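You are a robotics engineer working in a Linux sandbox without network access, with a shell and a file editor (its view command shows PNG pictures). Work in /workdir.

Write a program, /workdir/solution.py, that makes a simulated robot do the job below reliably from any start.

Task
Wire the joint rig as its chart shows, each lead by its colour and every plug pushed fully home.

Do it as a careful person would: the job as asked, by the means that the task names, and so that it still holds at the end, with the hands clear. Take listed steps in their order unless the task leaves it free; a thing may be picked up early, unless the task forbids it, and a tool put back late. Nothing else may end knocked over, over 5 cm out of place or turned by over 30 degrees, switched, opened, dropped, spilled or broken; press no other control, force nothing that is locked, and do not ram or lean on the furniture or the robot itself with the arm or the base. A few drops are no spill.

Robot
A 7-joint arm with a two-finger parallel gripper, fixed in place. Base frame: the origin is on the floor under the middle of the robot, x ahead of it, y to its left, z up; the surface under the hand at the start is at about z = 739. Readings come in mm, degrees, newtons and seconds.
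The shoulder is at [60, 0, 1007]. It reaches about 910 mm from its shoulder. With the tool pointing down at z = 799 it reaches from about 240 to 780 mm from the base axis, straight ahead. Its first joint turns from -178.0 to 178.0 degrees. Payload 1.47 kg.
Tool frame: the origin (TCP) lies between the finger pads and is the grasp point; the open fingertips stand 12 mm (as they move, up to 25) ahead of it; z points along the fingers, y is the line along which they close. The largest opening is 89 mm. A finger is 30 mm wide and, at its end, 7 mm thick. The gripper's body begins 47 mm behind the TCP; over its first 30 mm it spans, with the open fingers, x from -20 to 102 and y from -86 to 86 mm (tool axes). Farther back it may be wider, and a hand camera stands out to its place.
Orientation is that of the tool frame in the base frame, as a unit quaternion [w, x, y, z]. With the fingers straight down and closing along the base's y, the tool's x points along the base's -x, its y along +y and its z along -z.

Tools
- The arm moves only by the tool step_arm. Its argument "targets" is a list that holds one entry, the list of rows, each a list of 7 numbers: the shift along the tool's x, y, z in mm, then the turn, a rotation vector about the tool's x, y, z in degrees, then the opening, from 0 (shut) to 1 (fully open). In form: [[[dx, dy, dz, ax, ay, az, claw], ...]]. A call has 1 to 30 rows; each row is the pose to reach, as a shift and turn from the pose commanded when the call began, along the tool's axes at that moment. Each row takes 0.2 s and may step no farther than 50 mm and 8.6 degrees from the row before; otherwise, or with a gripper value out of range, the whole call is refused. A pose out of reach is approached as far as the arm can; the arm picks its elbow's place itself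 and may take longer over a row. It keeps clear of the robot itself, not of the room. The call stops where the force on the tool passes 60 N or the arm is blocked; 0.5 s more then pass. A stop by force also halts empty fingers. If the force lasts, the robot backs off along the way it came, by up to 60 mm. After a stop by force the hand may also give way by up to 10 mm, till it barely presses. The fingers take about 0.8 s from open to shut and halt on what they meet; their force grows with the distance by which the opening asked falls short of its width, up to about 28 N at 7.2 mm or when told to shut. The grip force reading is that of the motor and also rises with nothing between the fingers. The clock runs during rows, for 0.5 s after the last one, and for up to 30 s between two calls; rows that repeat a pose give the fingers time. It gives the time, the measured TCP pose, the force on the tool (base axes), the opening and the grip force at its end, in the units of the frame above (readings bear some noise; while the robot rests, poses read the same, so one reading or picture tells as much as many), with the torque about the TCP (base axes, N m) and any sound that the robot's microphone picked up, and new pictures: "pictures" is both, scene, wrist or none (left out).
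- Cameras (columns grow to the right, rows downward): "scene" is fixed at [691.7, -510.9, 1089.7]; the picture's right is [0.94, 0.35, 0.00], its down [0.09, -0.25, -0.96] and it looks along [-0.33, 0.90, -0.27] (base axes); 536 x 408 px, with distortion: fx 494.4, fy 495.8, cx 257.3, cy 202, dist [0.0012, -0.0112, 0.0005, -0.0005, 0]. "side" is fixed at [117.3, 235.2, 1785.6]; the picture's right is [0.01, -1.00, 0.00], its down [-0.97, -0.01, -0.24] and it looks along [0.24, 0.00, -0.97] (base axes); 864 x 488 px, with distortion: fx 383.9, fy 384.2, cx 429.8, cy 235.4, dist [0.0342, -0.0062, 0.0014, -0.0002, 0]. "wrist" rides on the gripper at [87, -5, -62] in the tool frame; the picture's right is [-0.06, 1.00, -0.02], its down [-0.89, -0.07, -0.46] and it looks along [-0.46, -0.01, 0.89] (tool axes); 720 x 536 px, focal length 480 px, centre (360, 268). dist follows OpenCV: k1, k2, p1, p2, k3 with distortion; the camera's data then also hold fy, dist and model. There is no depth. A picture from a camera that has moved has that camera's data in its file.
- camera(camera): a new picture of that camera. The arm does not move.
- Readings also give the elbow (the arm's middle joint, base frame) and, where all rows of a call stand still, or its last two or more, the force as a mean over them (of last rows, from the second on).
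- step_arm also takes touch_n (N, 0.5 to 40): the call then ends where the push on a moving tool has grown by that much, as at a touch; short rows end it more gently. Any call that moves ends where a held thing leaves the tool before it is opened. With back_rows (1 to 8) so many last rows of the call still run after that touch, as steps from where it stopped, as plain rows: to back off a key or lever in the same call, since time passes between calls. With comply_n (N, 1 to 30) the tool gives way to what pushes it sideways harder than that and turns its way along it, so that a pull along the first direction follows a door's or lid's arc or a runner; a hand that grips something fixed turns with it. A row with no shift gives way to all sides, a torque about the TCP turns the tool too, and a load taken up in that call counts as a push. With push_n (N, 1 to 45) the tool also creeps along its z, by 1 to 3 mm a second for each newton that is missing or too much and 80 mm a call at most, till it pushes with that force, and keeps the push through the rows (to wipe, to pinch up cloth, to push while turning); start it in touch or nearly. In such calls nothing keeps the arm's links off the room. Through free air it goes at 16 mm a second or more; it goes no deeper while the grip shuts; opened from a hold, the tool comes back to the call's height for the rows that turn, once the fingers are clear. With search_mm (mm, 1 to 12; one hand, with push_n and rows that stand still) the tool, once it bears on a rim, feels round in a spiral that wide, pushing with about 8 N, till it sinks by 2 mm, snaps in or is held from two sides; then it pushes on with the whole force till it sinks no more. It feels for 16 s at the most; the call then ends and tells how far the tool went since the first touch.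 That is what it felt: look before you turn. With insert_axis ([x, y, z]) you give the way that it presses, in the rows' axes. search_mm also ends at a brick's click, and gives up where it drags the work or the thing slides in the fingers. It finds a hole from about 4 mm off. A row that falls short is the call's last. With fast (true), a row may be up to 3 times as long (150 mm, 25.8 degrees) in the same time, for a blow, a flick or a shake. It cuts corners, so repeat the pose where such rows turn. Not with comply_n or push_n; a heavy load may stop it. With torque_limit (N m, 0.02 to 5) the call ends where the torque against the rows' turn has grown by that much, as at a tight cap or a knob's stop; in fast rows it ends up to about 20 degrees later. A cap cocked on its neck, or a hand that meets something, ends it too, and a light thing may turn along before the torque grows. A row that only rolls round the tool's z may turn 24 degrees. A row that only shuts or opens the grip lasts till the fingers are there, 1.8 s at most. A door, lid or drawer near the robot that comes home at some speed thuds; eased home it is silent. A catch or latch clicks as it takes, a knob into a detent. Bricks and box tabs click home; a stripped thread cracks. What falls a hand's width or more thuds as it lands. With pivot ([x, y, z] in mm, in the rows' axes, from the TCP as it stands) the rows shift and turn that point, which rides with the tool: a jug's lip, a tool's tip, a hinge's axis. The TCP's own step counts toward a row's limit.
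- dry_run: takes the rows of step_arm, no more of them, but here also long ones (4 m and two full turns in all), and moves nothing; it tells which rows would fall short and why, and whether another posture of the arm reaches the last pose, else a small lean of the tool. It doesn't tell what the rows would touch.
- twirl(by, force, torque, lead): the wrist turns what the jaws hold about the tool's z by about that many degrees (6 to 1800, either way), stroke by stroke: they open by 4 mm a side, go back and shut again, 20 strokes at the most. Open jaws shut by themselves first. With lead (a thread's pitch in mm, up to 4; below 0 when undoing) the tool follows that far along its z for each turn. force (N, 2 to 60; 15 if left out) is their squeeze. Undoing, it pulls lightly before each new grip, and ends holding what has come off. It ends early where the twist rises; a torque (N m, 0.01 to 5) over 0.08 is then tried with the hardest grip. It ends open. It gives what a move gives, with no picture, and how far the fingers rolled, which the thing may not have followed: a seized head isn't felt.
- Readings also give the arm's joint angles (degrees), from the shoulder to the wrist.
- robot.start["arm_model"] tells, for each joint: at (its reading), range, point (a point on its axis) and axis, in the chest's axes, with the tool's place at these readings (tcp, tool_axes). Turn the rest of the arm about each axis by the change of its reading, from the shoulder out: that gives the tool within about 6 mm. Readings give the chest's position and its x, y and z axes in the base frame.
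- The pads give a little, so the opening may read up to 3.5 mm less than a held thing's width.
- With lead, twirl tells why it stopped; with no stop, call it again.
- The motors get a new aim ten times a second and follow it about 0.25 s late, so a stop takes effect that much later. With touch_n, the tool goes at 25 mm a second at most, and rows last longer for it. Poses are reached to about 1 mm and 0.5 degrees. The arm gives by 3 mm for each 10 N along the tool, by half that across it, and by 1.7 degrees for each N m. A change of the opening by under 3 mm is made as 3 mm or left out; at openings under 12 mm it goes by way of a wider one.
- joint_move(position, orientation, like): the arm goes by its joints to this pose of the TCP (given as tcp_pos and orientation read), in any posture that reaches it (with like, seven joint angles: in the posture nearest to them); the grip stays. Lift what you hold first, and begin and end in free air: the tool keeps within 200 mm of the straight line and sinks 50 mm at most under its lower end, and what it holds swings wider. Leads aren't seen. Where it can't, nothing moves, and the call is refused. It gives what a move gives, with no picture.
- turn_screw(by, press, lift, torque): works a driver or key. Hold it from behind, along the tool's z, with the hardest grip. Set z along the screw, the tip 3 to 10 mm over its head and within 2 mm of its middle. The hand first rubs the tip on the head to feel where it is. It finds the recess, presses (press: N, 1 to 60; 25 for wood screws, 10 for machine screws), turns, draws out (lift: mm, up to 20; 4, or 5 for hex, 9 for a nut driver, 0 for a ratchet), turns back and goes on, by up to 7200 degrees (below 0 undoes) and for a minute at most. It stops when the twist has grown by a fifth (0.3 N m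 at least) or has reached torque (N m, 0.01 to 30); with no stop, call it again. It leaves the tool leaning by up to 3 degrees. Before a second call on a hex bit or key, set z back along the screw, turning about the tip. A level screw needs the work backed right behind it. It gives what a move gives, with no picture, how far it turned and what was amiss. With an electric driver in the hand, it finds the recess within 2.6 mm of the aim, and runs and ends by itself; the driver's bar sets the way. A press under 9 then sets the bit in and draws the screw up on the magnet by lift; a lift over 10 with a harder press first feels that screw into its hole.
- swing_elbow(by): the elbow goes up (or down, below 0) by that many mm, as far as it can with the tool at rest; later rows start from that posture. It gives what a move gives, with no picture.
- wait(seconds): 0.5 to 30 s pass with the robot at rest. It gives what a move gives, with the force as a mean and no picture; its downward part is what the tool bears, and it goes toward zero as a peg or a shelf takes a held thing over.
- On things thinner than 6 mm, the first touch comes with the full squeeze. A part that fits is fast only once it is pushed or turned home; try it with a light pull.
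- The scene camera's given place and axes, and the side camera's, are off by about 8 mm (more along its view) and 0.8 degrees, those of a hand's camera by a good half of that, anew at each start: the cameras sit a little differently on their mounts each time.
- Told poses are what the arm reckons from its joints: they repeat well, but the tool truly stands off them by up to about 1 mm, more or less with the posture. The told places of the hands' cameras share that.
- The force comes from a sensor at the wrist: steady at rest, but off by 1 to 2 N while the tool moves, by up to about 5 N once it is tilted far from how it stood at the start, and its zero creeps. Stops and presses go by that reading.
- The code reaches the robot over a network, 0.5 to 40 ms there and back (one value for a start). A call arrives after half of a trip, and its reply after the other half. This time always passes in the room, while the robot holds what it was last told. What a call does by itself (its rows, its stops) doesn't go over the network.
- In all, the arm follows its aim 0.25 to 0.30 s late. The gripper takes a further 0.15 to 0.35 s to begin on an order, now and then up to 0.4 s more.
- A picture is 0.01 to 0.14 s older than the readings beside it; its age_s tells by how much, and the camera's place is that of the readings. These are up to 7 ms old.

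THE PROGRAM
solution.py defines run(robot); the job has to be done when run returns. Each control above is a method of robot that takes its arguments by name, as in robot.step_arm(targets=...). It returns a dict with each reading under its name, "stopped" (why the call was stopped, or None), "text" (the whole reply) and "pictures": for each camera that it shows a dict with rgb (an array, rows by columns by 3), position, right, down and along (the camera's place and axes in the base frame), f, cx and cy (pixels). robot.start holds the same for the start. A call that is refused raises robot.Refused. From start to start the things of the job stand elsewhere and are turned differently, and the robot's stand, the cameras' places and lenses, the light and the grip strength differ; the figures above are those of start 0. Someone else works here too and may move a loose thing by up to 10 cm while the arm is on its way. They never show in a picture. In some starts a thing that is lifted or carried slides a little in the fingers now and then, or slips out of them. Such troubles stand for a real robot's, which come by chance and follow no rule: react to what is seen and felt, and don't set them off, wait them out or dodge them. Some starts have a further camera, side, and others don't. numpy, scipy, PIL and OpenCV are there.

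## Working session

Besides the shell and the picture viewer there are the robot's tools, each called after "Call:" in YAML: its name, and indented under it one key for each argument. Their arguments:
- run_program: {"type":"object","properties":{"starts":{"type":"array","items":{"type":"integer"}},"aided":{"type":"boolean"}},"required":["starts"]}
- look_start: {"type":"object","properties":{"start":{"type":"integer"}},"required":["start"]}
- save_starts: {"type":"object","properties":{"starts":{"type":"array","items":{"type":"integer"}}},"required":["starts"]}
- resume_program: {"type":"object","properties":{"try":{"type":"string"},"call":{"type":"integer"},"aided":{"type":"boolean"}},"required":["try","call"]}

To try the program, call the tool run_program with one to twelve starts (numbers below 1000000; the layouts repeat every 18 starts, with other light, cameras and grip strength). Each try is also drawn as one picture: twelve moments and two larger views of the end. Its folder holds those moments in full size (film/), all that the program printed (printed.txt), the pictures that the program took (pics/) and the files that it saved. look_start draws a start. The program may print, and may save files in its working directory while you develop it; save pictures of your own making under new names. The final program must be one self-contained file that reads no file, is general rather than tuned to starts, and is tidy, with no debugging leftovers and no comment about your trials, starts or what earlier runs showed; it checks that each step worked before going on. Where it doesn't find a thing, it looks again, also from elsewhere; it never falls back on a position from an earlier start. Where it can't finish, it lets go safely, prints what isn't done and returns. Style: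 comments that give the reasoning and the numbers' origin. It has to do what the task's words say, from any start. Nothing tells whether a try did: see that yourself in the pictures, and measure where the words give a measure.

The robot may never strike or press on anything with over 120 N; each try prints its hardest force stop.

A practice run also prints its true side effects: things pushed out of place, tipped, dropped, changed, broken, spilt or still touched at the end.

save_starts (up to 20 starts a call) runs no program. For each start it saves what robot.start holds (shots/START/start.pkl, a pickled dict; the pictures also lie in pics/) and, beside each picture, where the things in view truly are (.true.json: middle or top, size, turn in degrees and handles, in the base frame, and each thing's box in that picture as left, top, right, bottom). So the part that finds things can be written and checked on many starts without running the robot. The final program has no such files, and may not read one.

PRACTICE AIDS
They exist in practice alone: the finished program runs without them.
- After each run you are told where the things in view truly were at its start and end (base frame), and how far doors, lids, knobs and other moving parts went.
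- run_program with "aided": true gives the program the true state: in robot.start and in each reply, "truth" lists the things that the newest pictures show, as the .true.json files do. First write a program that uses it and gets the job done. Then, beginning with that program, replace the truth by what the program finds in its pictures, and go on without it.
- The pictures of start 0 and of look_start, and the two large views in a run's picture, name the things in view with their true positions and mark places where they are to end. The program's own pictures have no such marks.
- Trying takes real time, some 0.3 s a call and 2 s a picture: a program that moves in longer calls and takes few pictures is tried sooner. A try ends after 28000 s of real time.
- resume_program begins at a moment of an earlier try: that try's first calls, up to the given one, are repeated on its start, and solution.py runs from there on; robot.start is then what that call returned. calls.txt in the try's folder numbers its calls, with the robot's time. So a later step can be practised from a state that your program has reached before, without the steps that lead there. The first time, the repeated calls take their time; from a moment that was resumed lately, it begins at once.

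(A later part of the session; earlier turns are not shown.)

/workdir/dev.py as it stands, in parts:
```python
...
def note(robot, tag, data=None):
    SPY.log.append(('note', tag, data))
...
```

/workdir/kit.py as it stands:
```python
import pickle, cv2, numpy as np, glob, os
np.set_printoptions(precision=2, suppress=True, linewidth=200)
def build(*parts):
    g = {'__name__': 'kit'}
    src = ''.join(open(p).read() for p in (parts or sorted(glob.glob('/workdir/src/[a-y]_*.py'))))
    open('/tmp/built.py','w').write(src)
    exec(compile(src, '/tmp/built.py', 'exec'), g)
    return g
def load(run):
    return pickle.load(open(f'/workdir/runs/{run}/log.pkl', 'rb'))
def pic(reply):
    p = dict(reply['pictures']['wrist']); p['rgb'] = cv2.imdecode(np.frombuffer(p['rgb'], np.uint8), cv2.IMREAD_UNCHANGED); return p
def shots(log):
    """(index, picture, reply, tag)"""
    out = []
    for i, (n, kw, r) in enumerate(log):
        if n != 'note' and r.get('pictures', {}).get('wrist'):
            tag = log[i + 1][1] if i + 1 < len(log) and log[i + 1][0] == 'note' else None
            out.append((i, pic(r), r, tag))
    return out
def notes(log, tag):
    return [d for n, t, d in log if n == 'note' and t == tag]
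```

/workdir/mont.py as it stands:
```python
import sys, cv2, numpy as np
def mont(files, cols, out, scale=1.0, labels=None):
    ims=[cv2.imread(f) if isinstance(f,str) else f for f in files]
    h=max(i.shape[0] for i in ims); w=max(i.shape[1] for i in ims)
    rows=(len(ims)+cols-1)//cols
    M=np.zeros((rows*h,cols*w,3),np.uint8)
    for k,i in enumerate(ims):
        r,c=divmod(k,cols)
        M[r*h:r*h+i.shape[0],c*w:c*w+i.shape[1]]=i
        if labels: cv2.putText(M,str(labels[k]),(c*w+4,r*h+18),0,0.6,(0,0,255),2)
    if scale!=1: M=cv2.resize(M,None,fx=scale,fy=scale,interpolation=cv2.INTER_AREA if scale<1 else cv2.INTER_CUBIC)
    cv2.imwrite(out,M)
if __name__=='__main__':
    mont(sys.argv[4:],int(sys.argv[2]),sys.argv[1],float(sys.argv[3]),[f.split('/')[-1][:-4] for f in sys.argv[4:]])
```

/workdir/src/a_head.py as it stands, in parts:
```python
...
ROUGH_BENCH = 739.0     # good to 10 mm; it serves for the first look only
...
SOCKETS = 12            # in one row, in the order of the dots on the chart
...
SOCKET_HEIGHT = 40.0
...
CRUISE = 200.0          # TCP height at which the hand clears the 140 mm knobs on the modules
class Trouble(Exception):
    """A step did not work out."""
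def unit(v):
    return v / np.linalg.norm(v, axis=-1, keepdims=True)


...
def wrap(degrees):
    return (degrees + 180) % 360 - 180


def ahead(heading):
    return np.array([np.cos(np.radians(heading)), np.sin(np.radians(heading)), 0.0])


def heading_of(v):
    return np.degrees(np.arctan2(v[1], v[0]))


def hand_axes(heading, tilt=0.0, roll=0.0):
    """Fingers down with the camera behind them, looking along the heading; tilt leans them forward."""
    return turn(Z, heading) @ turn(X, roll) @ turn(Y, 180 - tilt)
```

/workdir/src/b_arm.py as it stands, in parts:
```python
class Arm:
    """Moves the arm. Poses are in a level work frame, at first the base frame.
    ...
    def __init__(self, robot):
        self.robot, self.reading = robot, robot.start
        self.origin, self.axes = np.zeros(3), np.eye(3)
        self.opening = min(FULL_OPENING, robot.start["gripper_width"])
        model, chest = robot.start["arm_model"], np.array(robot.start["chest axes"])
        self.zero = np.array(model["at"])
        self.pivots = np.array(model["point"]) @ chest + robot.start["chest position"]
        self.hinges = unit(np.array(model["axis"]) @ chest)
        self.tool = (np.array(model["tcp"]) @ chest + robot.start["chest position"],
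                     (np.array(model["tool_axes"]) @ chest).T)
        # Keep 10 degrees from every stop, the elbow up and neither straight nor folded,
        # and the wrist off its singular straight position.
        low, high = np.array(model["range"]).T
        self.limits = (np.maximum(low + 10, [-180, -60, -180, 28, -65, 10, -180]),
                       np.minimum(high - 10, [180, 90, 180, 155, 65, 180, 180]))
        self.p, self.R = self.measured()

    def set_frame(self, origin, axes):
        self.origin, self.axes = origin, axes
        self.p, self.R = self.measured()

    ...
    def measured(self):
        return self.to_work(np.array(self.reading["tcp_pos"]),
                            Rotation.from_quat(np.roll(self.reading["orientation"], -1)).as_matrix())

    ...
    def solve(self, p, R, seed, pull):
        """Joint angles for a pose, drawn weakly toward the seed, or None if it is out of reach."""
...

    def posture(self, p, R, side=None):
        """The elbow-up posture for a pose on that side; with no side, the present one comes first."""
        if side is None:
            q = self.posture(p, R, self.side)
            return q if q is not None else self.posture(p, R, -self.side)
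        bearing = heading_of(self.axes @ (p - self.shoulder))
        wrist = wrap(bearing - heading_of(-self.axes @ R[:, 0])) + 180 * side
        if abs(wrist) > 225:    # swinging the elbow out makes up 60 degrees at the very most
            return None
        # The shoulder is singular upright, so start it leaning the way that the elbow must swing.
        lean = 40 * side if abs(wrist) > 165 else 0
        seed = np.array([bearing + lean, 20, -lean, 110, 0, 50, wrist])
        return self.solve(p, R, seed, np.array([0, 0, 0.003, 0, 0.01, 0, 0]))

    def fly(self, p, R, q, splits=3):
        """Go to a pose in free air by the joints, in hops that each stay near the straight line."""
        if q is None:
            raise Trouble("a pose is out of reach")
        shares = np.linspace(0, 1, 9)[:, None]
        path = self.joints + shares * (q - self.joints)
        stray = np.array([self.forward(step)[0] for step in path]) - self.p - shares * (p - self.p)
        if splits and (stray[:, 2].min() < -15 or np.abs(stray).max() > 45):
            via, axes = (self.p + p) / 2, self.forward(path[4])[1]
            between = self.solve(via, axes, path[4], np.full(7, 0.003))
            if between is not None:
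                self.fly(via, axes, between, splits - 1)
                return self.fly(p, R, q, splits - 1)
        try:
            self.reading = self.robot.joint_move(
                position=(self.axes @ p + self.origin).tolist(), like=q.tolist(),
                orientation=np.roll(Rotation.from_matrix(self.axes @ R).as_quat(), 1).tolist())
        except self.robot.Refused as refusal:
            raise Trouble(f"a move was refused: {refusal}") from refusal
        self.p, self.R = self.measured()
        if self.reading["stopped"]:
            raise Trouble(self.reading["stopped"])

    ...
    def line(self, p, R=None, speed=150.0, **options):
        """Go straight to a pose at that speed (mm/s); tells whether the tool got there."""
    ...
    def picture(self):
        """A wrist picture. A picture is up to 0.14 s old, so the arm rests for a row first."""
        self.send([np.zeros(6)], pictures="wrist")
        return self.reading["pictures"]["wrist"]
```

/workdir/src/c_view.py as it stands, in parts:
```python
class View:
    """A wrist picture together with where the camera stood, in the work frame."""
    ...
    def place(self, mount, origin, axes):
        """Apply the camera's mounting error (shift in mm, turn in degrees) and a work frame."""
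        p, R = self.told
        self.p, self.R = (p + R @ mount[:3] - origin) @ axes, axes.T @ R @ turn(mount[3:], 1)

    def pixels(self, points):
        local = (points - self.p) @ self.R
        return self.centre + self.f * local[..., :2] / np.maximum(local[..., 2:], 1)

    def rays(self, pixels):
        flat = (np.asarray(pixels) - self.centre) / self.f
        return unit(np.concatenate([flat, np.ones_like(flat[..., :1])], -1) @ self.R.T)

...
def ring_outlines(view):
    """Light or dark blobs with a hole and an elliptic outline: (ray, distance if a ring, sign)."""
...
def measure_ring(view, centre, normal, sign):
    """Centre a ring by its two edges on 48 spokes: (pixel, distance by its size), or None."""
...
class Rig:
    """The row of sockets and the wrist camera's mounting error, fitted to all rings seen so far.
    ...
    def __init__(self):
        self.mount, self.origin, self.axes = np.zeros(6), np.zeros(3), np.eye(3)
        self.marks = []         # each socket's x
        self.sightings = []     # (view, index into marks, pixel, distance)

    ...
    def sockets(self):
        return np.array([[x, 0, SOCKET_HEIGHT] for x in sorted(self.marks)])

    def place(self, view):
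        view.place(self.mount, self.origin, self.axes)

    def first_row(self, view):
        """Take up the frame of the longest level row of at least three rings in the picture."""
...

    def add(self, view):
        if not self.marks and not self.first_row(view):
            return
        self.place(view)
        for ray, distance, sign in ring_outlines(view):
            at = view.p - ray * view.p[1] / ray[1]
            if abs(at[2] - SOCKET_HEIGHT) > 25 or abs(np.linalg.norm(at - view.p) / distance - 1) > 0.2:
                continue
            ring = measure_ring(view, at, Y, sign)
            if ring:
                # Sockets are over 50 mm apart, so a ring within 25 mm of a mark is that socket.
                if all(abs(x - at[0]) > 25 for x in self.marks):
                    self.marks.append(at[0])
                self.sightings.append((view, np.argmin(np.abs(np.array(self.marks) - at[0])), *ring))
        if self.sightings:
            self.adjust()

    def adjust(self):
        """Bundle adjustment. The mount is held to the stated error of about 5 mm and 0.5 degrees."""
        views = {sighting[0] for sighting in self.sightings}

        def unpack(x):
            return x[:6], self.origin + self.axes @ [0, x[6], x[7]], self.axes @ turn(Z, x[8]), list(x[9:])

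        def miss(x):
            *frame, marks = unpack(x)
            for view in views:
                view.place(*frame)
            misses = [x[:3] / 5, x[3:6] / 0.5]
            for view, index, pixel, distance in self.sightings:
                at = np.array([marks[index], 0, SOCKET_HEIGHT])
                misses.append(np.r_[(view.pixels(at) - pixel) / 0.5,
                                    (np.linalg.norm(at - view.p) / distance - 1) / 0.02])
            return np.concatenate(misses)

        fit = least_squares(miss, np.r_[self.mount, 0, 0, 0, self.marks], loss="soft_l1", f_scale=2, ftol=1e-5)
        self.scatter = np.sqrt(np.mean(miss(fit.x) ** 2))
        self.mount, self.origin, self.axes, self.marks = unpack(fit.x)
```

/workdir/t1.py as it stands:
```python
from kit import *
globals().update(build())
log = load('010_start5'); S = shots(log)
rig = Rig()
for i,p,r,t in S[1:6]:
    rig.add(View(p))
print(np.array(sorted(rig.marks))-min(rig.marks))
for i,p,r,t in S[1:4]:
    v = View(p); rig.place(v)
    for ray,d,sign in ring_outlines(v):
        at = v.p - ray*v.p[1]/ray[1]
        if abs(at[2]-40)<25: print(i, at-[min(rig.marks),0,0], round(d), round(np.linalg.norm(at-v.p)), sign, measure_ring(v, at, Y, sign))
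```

View /workdir/v/a.png

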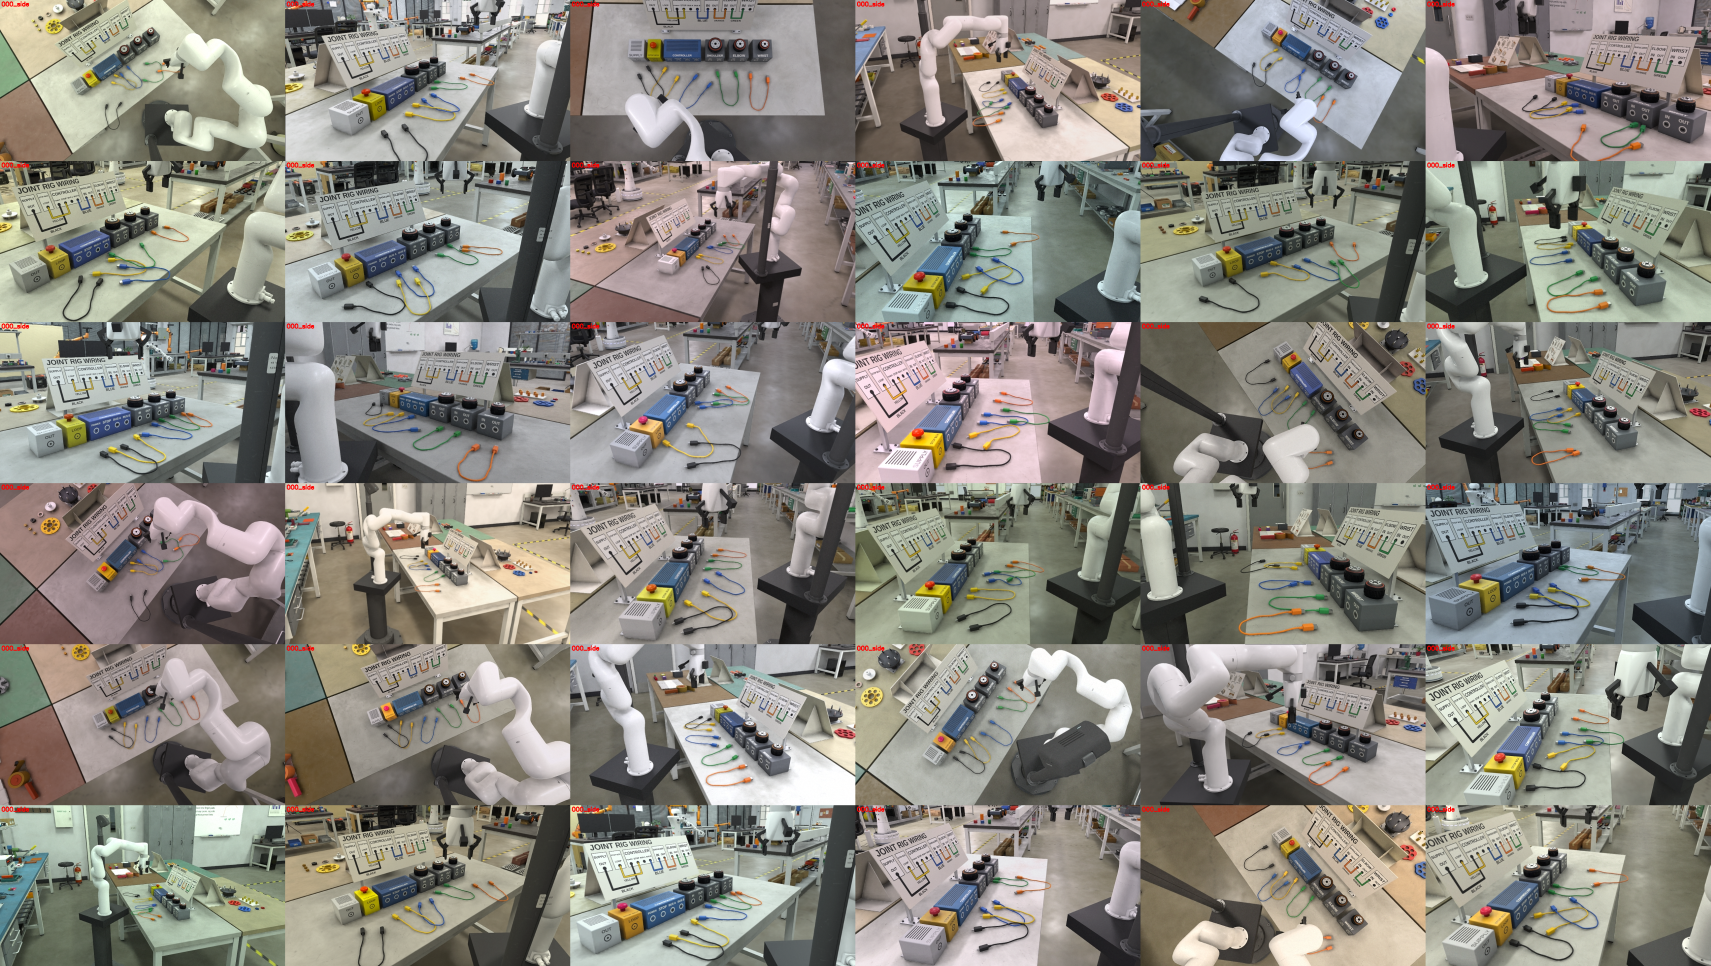

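```bash
cd /workdir && python3 - <<'EOF'
import re
s = open('src/b_arm.py').read()
s = s.replace('''        # Keep 10 degrees from every stop, the elbow up and neither straight nor folded,
        # and the wrist off its singular straight position.
        low, high = np.array(model["range"]).T
        self.limits = (np.maximum(low + 10, [-180, -60, -180, 28, -65, 10, -180]),
                       np.minimum(high - 10, [180, 90, 180, 155, 65, 180, 180]))
        self.p, self.R = self.measured()
''', '''        # Keep 10 degrees from every stop, the wrist off its singular straight position, and the
        # elbow up, neither straight nor folded, and ahead of the mast at the robot's back.
        low, high = np.array(model["range"]).T
        self.limits = (np.maximum(low + 10, [-110, -60, -180, 28, -65, 10, -180]),
                       np.minimum(high - 10, [110, 90, 180, 155, 65, 180, 180]))
        self.p, self.R = self.measured()
        camera = robot.start["pictures"]["wrist"]
        self.eye, self.gaze = (camera["position"] - self.p) @ self.R, camera["along"] @ self.R
''')
a = s.index('    def posture(self'); b = s.index('    def fly(self')
s = s[:a] + '''    def bearing(self, p):
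        return heading_of(p - self.shoulder)

    def wrist_angle(self, p, R, side):
        """What the last joint would read on that side with the elbow straight up."""
        return wrap(self.bearing(p) - heading_of(-R[:, 0])) + 180 * side

    def sides(self, *poses):
        """Both sides, first the one on which these poses need the elbow swung out least."""
        return sorted((self.side, -self.side),
                      key=lambda side: max(170, *(abs(self.wrist_angle(*pose, side)) for pose in poses)))

    def posture(self, p, R, side):
        """The elbow-up posture for a pose on that side, or None."""
        wrist, bearing = self.wrist_angle(p, R, side), heading_of(self.axes @ (p - self.shoulder))
        if abs(wrist) > 225:    # swinging the elbow out makes up 60 degrees at the very most
            return None
        # The shoulder is singular upright, so start it leaning the way that the elbow must swing.
        lean = 40 * side if abs(wrist) > 165 else 0
        seed = np.array([bearing + lean, 20, -lean, 110, 0, 50, wrist])
        return self.solve(p, R, seed, np.array([0, 0, 0.003, 0, 0.01, 0, 0]))

''' + s[b:]
s = s.replace('''        if q is None:
            raise Trouble("a pose is out of reach")
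        shares''', '''        shares''')
open('src/b_arm.py','w').write(s)

s = open('src/c_view.py').read()
a = s.index('    def add(self, view):'); b = s.index('    def adjust(self)')
s = s[:a] + '''    def add(self, view):
        """Take in a picture's rings. It takes a few rounds, as a better frame brings out more."""
        if not self.marks and not self.first_row(view):
            return
        outlines = ring_outlines(view)
        for _ in range(3):
            self.place(view)
            found = {}
            for ray, distance, sign in outlines:
                at = view.p - ray * view.p[1] / ray[1]
                if abs(at[2] - SOCKET_HEIGHT) > 25 or abs(np.linalg.norm(at - view.p) / distance - 1) > 0.2:
                    continue
                ring = measure_ring(view, at, Y, sign)
                if ring:
                    # Sockets are over 50 mm apart, so a ring within 25 mm of a mark is that socket.
                    if all(abs(x - at[0]) > 25 for x in self.marks):
                        self.marks.append(at[0])
                    found[np.argmin(np.abs(np.array(self.marks) - at[0]))] = ring
            if len(found) <= len(self.sightings.get(view, ())):
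                break
            self.sightings[view] = found
            self.adjust()

''' + s[b:]
s = s.replace('self.sightings = []     # (view, index into marks, pixel, distance)', 'self.sightings = {}     # view -> index into marks -> (pixel, distance)')
a = s.index('        views = {sighting[0]'); b = s.index('        def unpack')
s = s[:a] + s[b:]
s = s.replace('''            for view in views:
                view.place(*frame)
            misses = [x[:3] / 5, x[3:6] / 0.5]
            for view, index, pixel, distance in self.sightings:
                at = np.array([marks[index], 0, SOCKET_HEIGHT])
                misses.append(np.r_[(view.pixels(at) - pixel) / 0.5,
                                    (np.linalg.norm(at - view.p) / distance - 1) / 0.02])
''', '''            misses = [x[:3] / 5, x[3:6] / 0.5]
            for view, rings in self.sightings.items():
                view.place(*frame)
                for index, (pixel, distance) in rings.items():
                    at = np.array([marks[index], 0, SOCKET_HEIGHT])
                    misses.append(np.r_[(view.pixels(at) - pixel) / 0.5,
                                        (np.linalg.norm(at - view.p) / distance - 1) / 0.02])
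''')
open('src/c_view.py','w').write(s)
EOF
cat > src/z_job1.py <<'EOF'
class Job:
    def __init__(self, robot):
        self.arm, self.rig = Arm(robot), Rig()

    def look(self):
        view = View(self.arm.picture())
        self.rig.place(view)
        return view

    def go(self, p, R, side=None):
        """Go to a pose at cruising height; one that is out of reach is drawn toward mid reach."""
        arm = self.arm
        if arm.p[2] < CRUISE - 5:
            arm.line(np.r_[arm.p[:2], CRUISE])
        out = (p - arm.shoulder) * [1, 1, 0]
        inward = unit(out) * np.sign(450 - np.linalg.norm(out))
        for shift, side in itertools.product(range(0, 250, 25), [side] if side else arm.sides((p, R))):
            q = arm.posture(p + shift * inward, R, side)
            if q is not None:
                return arm.fly(p + shift * inward, R, q)
        raise Trouble("a pose is out of reach")

    def look_at(self, target, height, tilt, heading=None):
        arm = self.arm

        def pose(heading):
            R = hand_axes(heading, tilt)
            eye, gaze = R @ arm.eye, R @ arm.gaze
            return target + gaze * (height + eye[2] - target[2]) / gaze[2] - eye, R

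        if heading is None:
            heading = 90
            while abs(arm.wrist_angle(*pose(heading), arm.side)) > 165:
                heading += 3 * arm.side
        self.go(*pose(heading))
        return self.look()

    def sight_rings(self, *aim):
        try:
            self.rig.add(self.look_at(*aim))
        except Trouble as trouble:
            print(trouble)
            return
        self.arm.set_frame(self.rig.origin, self.rig.axes)
        rig = self.rig
        if rig.marks: note(None, 'dbg', ('rig', len(rig.marks), sum(map(len, rig.sightings.values())), np.round(rig.mount, 2), np.round(rig.origin, 1), round(heading_of(rig.axes[:, 1]), 2), round(rig.scatter, 2), self.arm.joints, self.arm.reading['time']))

    def find_rig(self):
        arm, rig = self.arm, self.rig
        first = arm.bearing(arm.p)
        for reach, swing in itertools.product((620, 720), (0, 25, -25, 50, -50, 80, -80)):
            target = np.r_[(arm.shoulder + reach * ahead(first + swing))[:2], ROUGH_BENCH]
            self.sight_rings(target, ROUGH_BENCH + CRUISE + 20, 12, first + swing + 12 * arm.side)
            if rig.marks:
                break
        else:
            raise Trouble("the rig was not found")
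        for way, outermost in ((1, max), (-1, min))[::-arm.side]:
            count = 0
            while count < len(rig.marks) < SOCKETS:
                count = len(rig.marks)
                self.sight_rings(np.array([outermost(rig.marks) + 60 * way, 0, SOCKET_HEIGHT]), CRUISE, 18)
        stations = [(0.12, -15, 25), (0.12, -55, 0), (0.4, -15, 0), (0.4, -35, 22), (0.65, 35, 22), (0.65, 15, 0), (0.88, 50, 0), (0.88, 15, 25)]
        for share, swing, tilt in stations[::-arm.side]:
            target = rig.sockets[0] + share * (rig.sockets[-1] - rig.sockets[0])
            self.sight_rings(target, CRUISE, tilt, arm.bearing(target) + swing)
        if len(rig.marks) != SOCKETS:
            raise Trouble(f"{len(rig.marks)} sockets were found, not {SOCKETS}")


def run(robot):
    job = Job(robot)
    job.find_rig()
    rig, arm = job.rig, job.arm
    S = rig.sockets
    print('marks', np.round(S[:, 0] - S[0, 0], 1), 'shoulder', np.round(arm.shoulder - S[0]), 'yaw %.0f scatter %.2f' % (heading_of(rig.axes[:, 1]), rig.scatter), 'bench err %.1f' % (rig.origin[2] - np.median([t['foot_top_z'][0] for t in robot.start['truth'] if 'plug' in t['name']])))
    note(robot, 'rig', (rig.mount, rig.origin, rig.axes, rig.marks))
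    mid = (S[0, 0] + S[-1, 0]) / 2
    job.look_at(np.array([mid, 225, 260]), 380, 40); note(robot, 'chart')
    for x in np.linspace(S[0, 0] + 20, S[-1, 0] - 20, 4)[::-arm.side]:
        job.look_at(np.array([x, -90, 0]), 330, 0); note(robot, 'survey')
    for name in ('black plug', 'green plug'):
        t = [t for t in robot.start['truth'] if t['name'] == name][0]
        c = (np.array(t['centre']) - rig.origin) @ rig.axes
        h = (t['yaw'] + 90 - heading_of(rig.axes[:, 0])) % 180
        p = c - 15 * ahead(h); p[2] = CRUISE
        side = arm.sides((p, hand_axes(h, 8)))[0]
        job.look_at(c, CRUISE, 0, h + 45 * side); note(robot, 'near')
        job.go(p, hand_axes(h, 8), side); arm.opening = 26; p[2] = 95
        arm.line(p); job.look(); note(robot, 'hover')
EOF
cat src/a_head.py src/b_arm.py src/c_view.py src/z_job1.py dev.py > solution.py && python3 t1.py | head -1
```

```text
Traceback (most recent call last):
  File "/workdir/t1.py", line 7, in <module>
    print(np.array(sorted(rig.marks))-min(rig.marks))
                                      ~~~^^^^^^^^^^^
ValueError: min() iterable argument is empty
```

Call:
run_program:
  starts: [1,3,4,5,6,8,12,17]
  aided: true

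```text
start 1: the program ran to its end; ended at 2 s after 2 calls; force stops 0; side effects: none; picture: runs/011_start1/film.png
truly, at the start (base frame, mm): black lead middle [60.0, 601.0, 748.0]; black plug middle [174.0, 660.0, 753.0], turned -75.0 degrees; black plug middle [181.0, 582.0, 753.0], turned -80.0 degrees; yellow lead middle [223.0, 425.0, 750.0]; yellow plug middle [270.0, 544.0, 753.0], turned -40.0 degrees; yellow plug middle [335.0, 492.0, 753.0], turned -41.0 degrees; blue lead middle [270.0, 366.0, 752.0]; blue plug middle [366.0, 435.0, 754.0], turned -88.0 degrees; blue plug middle [402.0, 370.0, 753.0], turned -71.0 degrees; orange lead middle [474.0, -4.0, 748.0]; orange plug middle [569.0, 92.0, 753.0], turned -63.0 degrees; orange plug middle [605.0, -12.0, 753.0], turned -72.0 degrees; green lead middle [474.0, 198.0, 748.0]; green plug middle [489.0, 334.0, 753.0], turned -22.0 degrees; green plug middle [574.0, 276.0, 753.0], turned -28.0 degrees
truly, at the end (base frame, mm): black lead middle [60.0, 601.0, 748.0]; black plug middle [174.0, 660.0, 753.0], turned -75.0 degrees; black plug middle [181.0, 582.0, 753.0], turned -80.0 degrees; yellow lead middle [223.0, 425.0, 750.0]; yellow plug middle [270.0, 544.0, 753.0], turned -40.0 degrees; yellow plug middle [335.0, 492.0, 753.0], turned -41.0 degrees; blue lead middle [270.0, 366.0, 752.0]; blue plug middle [366.0, 435.0, 754.0], turned -88.0 degrees; blue plug middle [402.0, 370.0, 753.0], turned -71.0 degrees; orange lead middle [474.0, -4.0, 748.0]; orange plug middle [569.0, 92.0, 753.0], turned -63.0 degrees; orange plug middle [605.0, -12.0, 753.0], turned -72.0 degrees; green lead middle [474.0, 198.0, 748.0]; green plug middle [489.0, 334.0, 753.0], turned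 -22.0 degrees; green plug middle [574.0, 276.0, 753.0], turned -28.0 degrees
a pose is out of reach
a pose is out of reach
a pose is out of reach
a pose is out of reach
a pose is out of reach
a pose is out of reach
a pose is out of reach
a pose is out of reach
a pose is out of reach
a pose is out of reach
a pose is out of reach
a pose is out of reach
a pose is out of reach
CRASH Traceback (most recent call last):
  File "solution.py", line 492, in run
    _run(SPY)
    ~~~~^^^^^
  File "solution.py", line 444, in run
    job.find_rig()
    ~~~~~~~~~~~~^^
  File "solution.py", line 428, in find_rig
    raise Trouble("the rig was not found")
<run_path>.Trouble: the rig was not found

real 4 s, cpu 1 s, calls 2

start 3: the program ran to its end; ended at 2 s after 2 calls; force stops 0; side effects: none; picture: runs/011_start3/film.png
truly, at the start (base frame, mm): black lead middle [88.0, 591.0, 740.0]; black plug middle [59.0, 685.0, 744.0], turned -29.0 degrees; black plug middle [131.0, 727.0, 744.0], turned -4.0 degrees; yellow lead middle [191.0, 502.0, 740.0]; yellow plug middle [239.0, 622.0, 744.0], turned -40.0 degrees; yellow plug middle [283.0, 581.0, 744.0], turned -27.0 degrees; blue lead middle [283.0, 369.0, 742.0]; blue plug middle [314.0, 462.0, 744.0], turned -15.0 degrees; blue plug middle [395.0, 441.0, 744.0], turned -14.0 degrees; orange lead middle [336.0, 167.0, 736.0]; orange plug middle [404.0, 296.0, 744.0], turned -38.0 degrees; orange plug middle [430.0, 208.0, 745.0], turned -24.0 degrees; green lead middle [303.0, 271.0, 740.0]; green plug middle [265.0, 381.0, 745.0], turned 10.0 degrees; green plug middle [403.0, 385.0, 744.0], turned -31.0 degrees
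truly, at the end (base frame, mm): black lead middle [88.0, 591.0, 740.0]; black plug middle [59.0, 685.0, 744.0], turned -29.0 degrees; black plug middle [131.0, 727.0, 744.0], turned -4.0 degrees; yellow lead middle [191.0, 502.0, 740.0]; yellow plug middle [239.0, 622.0, 744.0], turned -40.0 degrees; yellow plug middle [283.0, 581.0, 744.0], turned -27.0 degrees; blue lead middle [283.0, 369.0, 742.0]; blue plug middle [314.0, 462.0, 744.0], turned -15.0 degrees; blue plug middle [395.0, 441.0, 744.0], turned -14.0 degrees; orange lead middle [336.0, 167.0, 736.0]; orange plug middle [404.0, 296.0, 744.0], turned -38.0 degrees; orange plug middle [430.0, 208.0, 745.0], turned -24.0 degrees; green lead middle [303.0, 271.0, 740.0]; green plug middle [265.0, 381.0, 745.0], turned 10.0 degrees; green plug middle [403.0, 385.0, 744.0], turned -31.0 degrees
a pose is out of reach
a pose is out of reach
a pose is out of reach
a pose is out of reach
a pose is out of reach
a pose is out of reach
a pose is out of reach
a pose is out of reach
a pose is out of reach
a pose is out of reach
a pose is out of reach
a pose is out of reach
a pose is out of reach
CRASH Traceback (most recent call last):
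  File "solution.py", line 492, in run
    _run(SPY)
    ~~~~^^^^^
  File "solution.py", line 444, in run
    job.find_rig()
    ~~~~~~~~~~~~^^
  File "solution.py", line 428, in find_rig
    raise Trouble("the rig was not found")
<run_path>.Trouble: the rig was not found

real 3 s, cpu 2 s, calls 2

start 4: the program ran to its end; ended at 2 s after 2 calls; force stops 0; side effects: none; picture: runs/011_start4/film.png
truly, at the start (base frame, mm): black lead middle [121.0, 434.0, 748.0]; black plug middle [93.0, 553.0, 755.0], turned -27.0 degrees; black plug middle [219.0, 526.0, 755.0], turned -58.0 degrees; yellow lead middle [201.0, 547.0, 753.0]; yellow plug middle [298.0, 637.0, 755.0], turned -74.0 degrees; yellow plug middle [321.0, 557.0, 755.0], turned -74.0 degrees; blue lead middle [371.0, 326.0, 753.0]; blue plug middle [481.0, 420.0, 756.0], turned -50.0 degrees; blue plug middle [437.0, 373.0, 755.0], turned -19.0 degrees; orange lead middle [535.0, 70.0, 750.0]; orange plug middle [579.0, 185.0, 755.0], turned -45.0 degrees; orange plug middle [655.0, 133.0, 755.0], turned -45.0 degrees; green lead middle [516.0, 224.0, 750.0]; green plug middle [591.0, 327.0, 755.0], turned -57.0 degrees; green plug middle [650.0, 243.0, 755.0], turned -57.0 degrees
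truly, at the end (base frame, mm): black lead middle [121.0, 434.0, 748.0]; black plug middle [93.0, 553.0, 755.0], turned -27.0 degrees; black plug middle [219.0, 526.0, 755.0], turned -58.0 degrees; yellow lead middle [201.0, 547.0, 753.0]; yellow plug middle [298.0, 637.0, 755.0], turned -74.0 degrees; yellow plug middle [321.0, 557.0, 755.0], turned -74.0 degrees; blue lead middle [371.0, 326.0, 753.0]; blue plug middle [481.0, 420.0, 756.0], turned -50.0 degrees; blue plug middle [437.0, 373.0, 755.0], turned -19.0 degrees; orange lead middle [535.0, 70.0, 750.0]; orange plug middle [579.0, 185.0, 755.0], turned -45.0 degrees; orange plug middle [655.0, 133.0, 755.0], turned -45.0 degrees; green lead middle [516.0, 224.0, 750.0]; green plug middle [591.0, 327.0, 755.0], turned -57.0 degrees; green plug middle [650.0, 243.0, 755.0], turned -57.0 degrees
a pose is out of reach
a pose is out of reach
a pose is out of reach
a pose is out of reach
a pose is out of reach
a pose is out of reach
a pose is out of reach
a pose is out of reach
a pose is out of reach
a pose is out of reach
a pose is out of reach
a pose is out of reach
a pose is out of reach
CRASH Traceback (most recent call last):
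  File "solution.py", line 492, in run
    _run(SPY)
    ~~~~^^^^^
  File "solution.py", line 444, in run
    job.find_rig()
    ~~~~~~~~~~~~^^
  File "solution.py", line 428, in find_rig
    raise Trouble("the rig was not found")
<run_path>.Trouble: the rig was not found

real 3 s, cpu 1 s, calls 2

start 5: the program ran to its end; ended at 2 s after 2 calls; force stops 0; side effects: none; picture: runs/011_start5/film.png
truly, at the start (base frame, mm): black lead middle [193.0, 494.0, 738.0]; black plug middle [163.0, 622.0, 741.0], turned -7.0 degrees; black plug middle [269.0, 600.0, 741.0], turned -15.0 degrees; yellow lead middle [267.0, 417.0, 738.0]; yellow plug middle [331.0, 543.0, 741.0], turned -25.0 degrees; yellow plug middle [363.0, 467.0, 741.0], turned -26.0 degrees; blue lead middle [286.0, 444.0, 736.0]; blue plug middle [387.0, 523.0, 741.0], turned -71.0 degrees; blue plug middle [414.0, 443.0, 741.0], turned -71.0 degrees; orange lead middle [463.0, 140.0, 736.0]; orange plug middle [435.0, 290.0, 741.0], turned -7.0 degrees; orange plug middle [606.0, 183.0, 741.0], turned -57.0 degrees; green lead middle [560.0, 238.0, 736.0]; green plug middle [626.0, 341.0, 741.0], turned -51.0 degrees; green plug middle [650.0, 316.0, 741.0], turned -20.0 degrees
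truly, at the end (base frame, mm): black lead middle [193.0, 494.0, 738.0]; black plug middle [163.0, 622.0, 741.0], turned -7.0 degrees; black plug middle [269.0, 600.0, 741.0], turned -15.0 degrees; yellow lead middle [267.0, 417.0, 738.0]; yellow plug middle [331.0, 543.0, 741.0], turned -25.0 degrees; yellow plug middle [363.0, 467.0, 741.0], turned -26.0 degrees; blue lead middle [286.0, 444.0, 736.0]; blue plug middle [387.0, 523.0, 741.0], turned -71.0 degrees; blue plug middle [414.0, 443.0, 741.0], turned -71.0 degrees; orange lead middle [463.0, 140.0, 736.0]; orange plug middle [435.0, 290.0, 741.0], turned -7.0 degrees; orange plug middle [606.0, 183.0, 741.0], turned -57.0 degrees; green lead middle [560.0, 238.0, 736.0]; green plug middle [626.0, 341.0, 741.0], turned -51.0 degrees; green plug middle [650.0, 316.0, 741.0], turned -20.0 degrees
a pose is out of reach
a pose is out of reach
a pose is out of reach
a pose is out of reach
a pose is out of reach
a pose is out of reach
a pose is out of reach
a pose is out of reach
a pose is out of reach
a pose is out of reach
a pose is out of reach
a pose is out of reach
a pose is out of reach
CRASH Traceback (most recent call last):
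  File "solution.py", line 492, in run
    _run(SPY)
    ~~~~^^^^^
  File "solution.py", line 444, in run
    job.find_rig()
    ~~~~~~~~~~~~^^
  File "solution.py", line 428, in find_rig
    raise Trouble("the rig was not found")
<run_path>.Trouble: the rig was not found

real 3 s, cpu 2 s, calls 2

start 6: the program ran to its end; ended at 4 s after 3 calls; force stops 0; side effects: none; picture: runs/011_start6/film.png
truly, at the start (base frame, mm): black lead middle [443.0, 475.0, 746.0]; black plug middle [552.0, 406.0, 751.0], turned -127.0 degrees; black plug middle [483.0, 360.0, 751.0], turned -153.0 degrees; yellow lead middle [470.0, 216.0, 748.0]; yellow plug middle [538.0, 349.0, 751.0], turned -40.0 degrees; yellow plug middle [578.0, 240.0, 751.0], turned -40.0 degrees; blue lead middle [376.0, 175.0, 748.0]; blue plug middle [411.0, 294.0, 751.0], turned -31.0 degrees; blue plug middle [501.0, 234.0, 751.0], turned -57.0 degrees; orange lead middle [517.0, -187.0, 746.0]; orange plug middle [639.0, -123.0, 751.0], turned -95.0 degrees; orange plug middle [632.0, -236.0, 751.0], turned -74.0 degrees; green lead middle [481.0, 135.0, 750.0]; green plug middle [612.0, 208.0, 751.0], turned -81.0 degrees; green plug middle [580.0, 32.0, 751.0], turned -116.0 degrees
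truly, at the end (base frame, mm): black lead middle [443.0, 475.0, 746.0]; black plug middle [552.0, 406.0, 751.0], turned -127.0 degrees; black plug middle [483.0, 360.0, 751.0], turned -153.0 degrees; yellow lead middle [470.0, 216.0, 748.0]; yellow plug middle [538.0, 349.0, 751.0], turned -40.0 degrees; yellow plug middle [578.0, 240.0, 751.0], turned -40.0 degrees; blue lead middle [376.0, 175.0, 748.0]; blue plug middle [411.0, 294.0, 751.0], turned -31.0 degrees; blue plug middle [501.0, 234.0, 751.0], turned -57.0 degrees; orange lead middle [517.0, -187.0, 746.0]; orange plug middle [639.0, -123.0, 751.0], turned -95.0 degrees; orange plug middle [632.0, -236.0, 751.0], turned -74.0 degrees; green lead middle [481.0, 135.0, 750.0]; green plug middle [612.0, 208.0, 751.0], turned -81.0 degrees; green plug middle [580.0, 32.0, 751.0], turned -116.0 degrees
a pose is out of reach
a pose is out of reach
a pose is out of reach
a pose is out of reach
a pose is out of reach
a pose is out of reach
a pose is out of reach
a pose is out of reach
a pose is out of reach
a pose is out of reach
a pose is out of reach
a pose is out of reach
a pose is out of reach
CRASH Traceback (most recent call last):
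  File "solution.py", line 492, in run
    _run(SPY)
    ~~~~^^^^^
  File "solution.py", line 444, in run
    job.find_rig()
    ~~~~~~~~~~~~^^
  File "solution.py", line 428, in find_rig
    raise Trouble("the rig was not found")
<run_path>.Trouble: the rig was not found

real 5 s, cpu 2 s, calls 3

start 8: the program ran to its end; ended at 3 s after 2 calls; force stops 0; side effects: none; picture: runs/011_start8/film.png
truly, at the start (base frame, mm): black lead middle [-60.0, 508.0, 745.0]; black plug middle [56.0, 531.0, 749.0], turned -102.0 degrees; black plug middle [59.0, 496.0, 749.0], turned -72.0 degrees; yellow lead middle [146.0, 428.0, 745.0]; yellow plug middle [215.0, 531.0, 749.0], turned -48.0 degrees; yellow plug middle [237.0, 507.0, 749.0], turned -33.0 degrees; blue lead middle [267.0, 306.0, 745.0]; blue plug middle [341.0, 406.0, 749.0], turned -49.0 degrees; blue plug middle [350.0, 388.0, 749.0], turned -31.0 degrees; orange lead middle [391.0, 170.0, 745.0]; orange plug middle [520.0, 203.0, 749.0], turned -94.0 degrees; orange plug middle [505.0, 122.0, 749.0], turned -92.0 degrees; green lead middle [311.0, 185.0, 746.0]; green plug middle [363.0, 305.0, 749.0], turned -37.0 degrees; green plug middle [384.0, 265.0, 749.0], turned -3.0 degrees
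truly, at the end (base frame, mm): black lead middle [-60.0, 508.0, 745.0]; black plug middle [56.0, 531.0, 749.0], turned -102.0 degrees; black plug middle [59.0, 496.0, 749.0], turned -72.0 degrees; yellow lead middle [146.0, 428.0, 745.0]; yellow plug middle [215.0, 531.0, 749.0], turned -48.0 degrees; yellow plug middle [237.0, 507.0, 749.0], turned -33.0 degrees; blue lead middle [267.0, 306.0, 745.0]; blue plug middle [341.0, 406.0, 749.0], turned -49.0 degrees; blue plug middle [350.0, 388.0, 749.0], turned -31.0 degrees; orange lead middle [391.0, 170.0, 745.0]; orange plug middle [520.0, 203.0, 749.0], turned -94.0 degrees; orange plug middle [505.0, 122.0, 749.0], turned -92.0 degrees; green lead middle [311.0, 185.0, 746.0]; green plug middle [363.0, 305.0, 749.0], turned -37.0 degrees; green plug middle [384.0, 265.0, 749.0], turned -3.0 degrees
a pose is out of reach
a pose is out of reach
a pose is out of reach
a pose is out of reach
a pose is out of reach
a pose is out of reach
a pose is out of reach
a pose is out of reach
a pose is out of reach
a pose is out of reach
a pose is out of reach
a pose is out of reach
a pose is out of reach
CRASH Traceback (most recent call last):
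  File "solution.py", line 492, in run
    _run(SPY)
    ~~~~^^^^^
  File "solution.py", line 444, in run
    job.find_rig()
    ~~~~~~~~~~~~^^
  File "solution.py", line 428, in find_rig
    raise Trouble("the rig was not found")
<run_path>.Trouble: the rig was not found

real 3 s, cpu 1 s, calls 2

start 12: the program ran to its end; ended at 3 s after 2 calls; force stops 0; side effects: none; picture: runs/011_start12/film.png
truly, at the start (base frame, mm): black lead middle [135.0, 435.0, 743.0]; black plug middle [174.0, 561.0, 746.0], turned -36.0 degrees; black plug middle [238.0, 502.0, 746.0], turned -31.0 degrees; yellow lead middle [203.0, 409.0, 742.0]; yellow plug middle [211.0, 542.0, 746.0], turned -27.0 degrees; yellow plug middle [336.0, 470.0, 746.0], turned -50.0 degrees; blue lead middle [394.0, 306.0, 742.0]; blue plug middle [361.0, 437.0, 746.0], turned -6.0 degrees; blue plug middle [492.0, 406.0, 746.0], turned -29.0 degrees; orange lead middle [571.0, 177.0, 742.0]; orange plug middle [676.0, 255.0, 746.0], turned -61.0 degrees; orange plug middle [672.0, 218.0, 746.0], turned -47.0 degrees; green lead middle [512.0, 255.0, 742.0]; green plug middle [559.0, 375.0, 746.0], turned -40.0 degrees; green plug middle [622.0, 320.0, 746.0], turned -40.0 degrees
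truly, at the end (base frame, mm): black lead middle [135.0, 435.0, 743.0]; black plug middle [174.0, 561.0, 746.0], turned -36.0 degrees; black plug middle [238.0, 502.0, 746.0], turned -31.0 degrees; yellow lead middle [203.0, 409.0, 742.0]; yellow plug middle [211.0, 542.0, 746.0], turned -27.0 degrees; yellow plug middle [336.0, 470.0, 746.0], turned -50.0 degrees; blue lead middle [394.0, 306.0, 742.0]; blue plug middle [361.0, 437.0, 746.0], turned -6.0 degrees; blue plug middle [492.0, 406.0, 746.0], turned -29.0 degrees; orange lead middle [571.0, 177.0, 742.0]; orange plug middle [676.0, 255.0, 746.0], turned -61.0 degrees; orange plug middle [672.0, 218.0, 746.0], turned -47.0 degrees; green lead middle [512.0, 255.0, 742.0]; green plug middle [559.0, 375.0, 746.0], turned -40.0 degrees; green plug middle [622.0, 320.0, 746.0], turned -40.0 degrees
a pose is out of reach
a pose is out of reach
a pose is out of reach
a pose is out of reach
a pose is out of reach
a pose is out of reach
a pose is out of reach
a pose is out of reach
a pose is out of reach
a pose is out of reach
a pose is out of reach
a pose is out of reach
a pose is out of reach
CRASH Traceback (most recent call last):
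  File "solution.py", line 492, in run
    _run(SPY)
    ~~~~^^^^^
  File "solution.py", line 444, in run
    job.find_rig()
    ~~~~~~~~~~~~^^
  File "solution.py", line 428, in find_rig
    raise Trouble("the rig was not found")
<run_path>.Trouble: the rig was not found

real 3 s, cpu 2 s, calls 2

start 17: the program ran to its end; ended at 5 s after 5 calls; force stops 0; side effects: none; picture: runs/011_start17/film.png
truly, at the start (base frame, mm): black lead middle [114.0, 534.0, 747.0]; black plug middle [147.0, 662.0, 752.0], turned -48.0 degrees; black plug middle [235.0, 586.0, 752.0], turned -45.0 degrees; yellow lead middle [367.0, 284.0, 747.0]; yellow plug middle [396.0, 410.0, 752.0], turned -32.0 degrees; yellow plug middle [467.0, 365.0, 752.0], turned -32.0 degrees; blue lead middle [263.0, 268.0, 749.0]; blue plug middle [330.0, 392.0, 752.0], turned -45.0 degrees; blue plug middle [369.0, 312.0, 752.0], turned -36.0 degrees; orange lead middle [467.0, -74.0, 746.0]; orange plug middle [547.0, 2.0, 752.0], turned -67.0 degrees; orange plug middle [578.0, -7.0, 752.0], turned -44.0 degrees; green lead middle [341.0, 168.0, 747.0]; green plug middle [456.0, 217.0, 752.0], turned -84.0 degrees; green plug middle [467.0, 149.0, 752.0], turned -82.0 degrees
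truly, at the end (base frame, mm): black lead middle [114.0, 534.0, 747.0]; black plug middle [147.0, 662.0, 752.0], turned -48.0 degrees; black plug middle [235.0, 586.0, 752.0], turned -45.0 degrees; yellow lead middle [367.0, 284.0, 747.0]; yellow plug middle [396.0, 410.0, 752.0], turned -32.0 degrees; yellow plug middle [467.0, 365.0, 752.0], turned -32.0 degrees; blue lead middle [263.0, 268.0, 749.0]; blue plug middle [330.0, 392.0, 752.0], turned -45.0 degrees; blue plug middle [369.0, 312.0, 752.0], turned -36.0 degrees; orange lead middle [467.0, -74.0, 746.0]; orange plug middle [547.0, 2.0, 752.0], turned -67.0 degrees; orange plug middle [578.0, -7.0, 752.0], turned -44.0 degrees; green lead middle [341.0, 168.0, 747.0]; green plug middle [456.0, 217.0, 752.0], turned -84.0 degrees; green plug middle [467.0, 149.0, 752.0], turned -82.0 degrees
REFUSED 3 joint_move it found no way there; nothing moved {'position': [-130.97085405984242, 442.88374153166075, 959.0], 'like': [81.74175605291846, -5.711702718436074, 32.04498533848456, 127.25789855123955, -0.06932354481139759, 45.97937982233159, -164.99999990456422], 'orientation': [-0.0678915618622363, 0.7561936101630194, -0.645945062923715, -0.07947915110897523]}
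a move was refused: it found no way there; nothing moved
a pose is out of reach
a pose is out of reach
a pose is out of reach
a pose is out of reach
a pose is out of reach
a pose is out of reach
a pose is out of reach
a pose is out of reach
a pose is out of reach
a pose is out of reach
a pose is out of reach
CRASH Traceback (most recent call last):
  File "solution.py", line 492, in run
    _run(SPY)
    ~~~~^^^^^
  File "solution.py", line 444, in run
    job.find_rig()
    ~~~~~~~~~~~~^^
  File "solution.py", line 428, in find_rig
    raise Trouble("the rig was not found")
<run_path>.Trouble: the rig was not found

real 5 s, cpu 2 s, calls 5
```

```bash
cd /workdir && cat > t1.py <<'EOF'
from kit import *
globals().update(build())
log = load('011_start5'); S = shots(log)
rig = Rig(); v = View(S[1][1])
print(rig.first_row(v), rig.origin, heading_of(rig.axes[:,1]), rig.axes)
rig.place(v)
for ray,d,sign in ring_outlines(v):
    at = v.p - ray*v.p[1]/ray[1]
    if abs(at[2]-40)<25: print(at, round(d), round(np.linalg.norm(at-v.p)), sign, measure_ring(v, at, Y, sign))
EOF
python3 t1.py
```

```text
True [271.41 650.31 754.48] 47.3351739050652 [[ 0.74  0.68  0.  ]
 [-0.68  0.74  0.  ]
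 [ 0.   -0.    1.  ]]
[-0.07  0.   39.4 ] 604 391 1 None
[-0.  0. 40.] 358 391 1 None
[74.08  0.   40.  ] 401 371 1 (array([466.82, 361.63]), np.float64(411.38883505807837))
[121.05   0.    40.05] 398 365 1 (array([394.55, 354.11]), np.float64(405.9625284624831))
[168.     0.    40.29] 399 366 1 (array([322.74, 346.65]), np.float64(405.4852345385103))
[215.    0.   40.4] 405 372 1 (array([251.34, 339.22]), np.float64(412.97982106386075))
[336.01   0.    40.79] 450 413 1 (array([ 69.33, 320.31]), np.float64(458.35974592992034))
[-0.17  0.   39.48] 448 391 -1 (array([581.72, 373.44]), np.float64(434.57719721699925))
[73.97  0.   39.72] 613 371 -1 None
[121.15   0.    39.94] 606 365 -1 None
[-5.83  0.   64.62] 1038 380 -1 None
```

```bash
cd /workdir && cat >> t1.py <<'EOF'
rig = Rig(); v = View(S[1][1]); rig.add(v); print(rig.marks, rig.sightings)
EOF
python3 t1.py | tail -1; sed -n 95,140p src/c_view.py
```

```text
[] {}

    def place(self, view):
        view.place(self.mount, self.origin, self.axes)

    def first_row(self, view):
        """Take up the frame of the longest level row of at least three rings in the picture."""
        outlines, best = ring_outlines(view), 2
        for (a, far_a, _), (b, far_b, _) in itertools.combinations(outlines, 2):
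            drop = (a[2] * far_a + b[2] * far_b) / 2
            if abs(view.p[2] + drop - ROUGH_BENCH - SOCKET_HEIGHT) > 50:
                continue
            point = view.p + a * drop / a[2]
            normal = np.cross(Z, unit(a / a[2] - b / b[2]))
            normal *= np.sign(normal @ a)
            row = [view.p + ray * drop / ray[2] for ray, _, _ in outlines]
            count = sum(abs((at - point) @ normal) < 4 and measure_ring(view, at, normal, sign) is not None
                        for at, (_, _, sign) in zip(row, outlines))
            if count > best:
                best, self.origin = count, point - SOCKET_HEIGHT * Z
                self.axes = np.column_stack([np.cross(normal, Z), normal, Z])
        return best > 2

    def add(self, view):
        """Take in a picture's rings. It takes a few rounds, as a better frame brings out more."""
        if not self.marks and not self.first_row(view):
            return
        outlines = ring_outlines(view)
        for _ in range(3):
            self.place(view)
            found = {}
            for ray, distance, sign in outlines:
                at = view.p - ray * view.p[1] / ray[1]
                if abs(at[2] - SOCKET_HEIGHT) > 25 or abs(np.linalg.norm(at - view.p) / distance - 1) > 0.2:
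                    continue
                ring = measure_ring(view, at, Y, sign)
                if ring:
                    # Sockets are over 50 mm apart, so a ring within 25 mm of a mark is that socket.
                    if all(abs(x - at[0]) > 25 for x in self.marks):
                        self.marks.append(at[0])
                    found[np.argmin(np.abs(np.array(self.marks) - at[0]))] = ring
            if len(found) <= len(self.sightings.get(view, ())):
                break
            self.sightings[view] = found
            self.adjust()

    def adjust(self):
```

```bash
cd /workdir && python3 - <<'EOF'
s = open('src/c_view.py').read()
s = s.replace('''            row = [view.p + ray * drop / ray[2] for ray, _, _ in outlines]
            count = sum(abs((at - point) @ normal) < 4 and measure_ring(view, at, normal, sign) is not None
                        for at, (_, _, sign) in zip(row, outlines))
            if count > best:
                best, self.origin = count, point - SOCKET_HEIGHT * Z
''', '''            level = [(view.p + ray * drop / ray[2], sign) for ray, _, sign in outlines]
            rings = [measure_ring(view, at, normal, sign) for at, sign in level if abs((at - point) @ normal) < 4]
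            row = [view.p + view.rays(pixel) * distance for pixel, distance in filter(None, rings)]
            if len(row) > best:
                best, self.origin = len(row), np.mean(row, 0) - SOCKET_HEIGHT * Z
''')
s = s.replace('''        outlines = ring_outlines(view)
        for _ in range(3):
            self.place(view)
            found = {}
            for ray, distance, sign in outlines:''', '''        for _ in range(3):
            self.place(view)
            found = {}
            for ray, distance, sign in ring_outlines(view):''')
open('src/c_view.py','w').write(s)
EOF
cat > t1.py <<'EOF'
from kit import *
import time
globals().update(build())
for n in (1,3,4,5,6,8,12,17):
    S = shots(load(f'011_start{n}')); t=time.time()
    rig = Rig(); rig.add(View(S[1][1])); print(n, np.diff(sorted(rig.marks)), rig.origin, round(time.time()-t,1))
rig = Rig()
for s in shots(load('010_start5'))[1:6]: rig.add(View(s[1]))
print(np.diff(sorted(rig.marks)))
EOF
python3 t1.py
```

```text
1 [81.59 54.29 81.23 54.12] [630.8  252.72 747.46] 0.2
3 [52.26 52.23 52.34 80.52 54.42 81.66 54.52 81.75] [461.86 510.15 734.54] 0.7
4 [81.05 54.02 81.21 54.12] [654.69 308.52 745.71] 0.2
5 [ 82.14  52.14  52.17  52.22 134.76] [406.63 570.43 731.59] 0.4
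6 [51.94 52.01 80.06 54.13 81.3  54.25 81.5  54.36] [666.8   59.15 735.92] 0.8
8 [100.74  82.74  52.57] [178.51 635.74 739.14] 0.3
12 [100.8   82.64  52.51  52.51  52.51] [319.56 625.18 746.6 ] 0.5
17 [] [0. 0. 0.] 0.1
[99.77 81.95 51.93 52.03 51.96 80.34 53.97 81.   53.64 81.01 54.01]
```

```bash
cd /workdir && cut -c1-260 runs/011_start17/calls.txt; python3 mont.py v/a.png 3 0.7 runs/011_start17/pics/*wrist.png runs/011_start17/pics/000_s*.png shots/16/pics/000_side.png
```

```text
1 2.1 s joint_move
2 2.9 s step_arm
3 4.3 s joint_move
4 5.0 s step_arm
```

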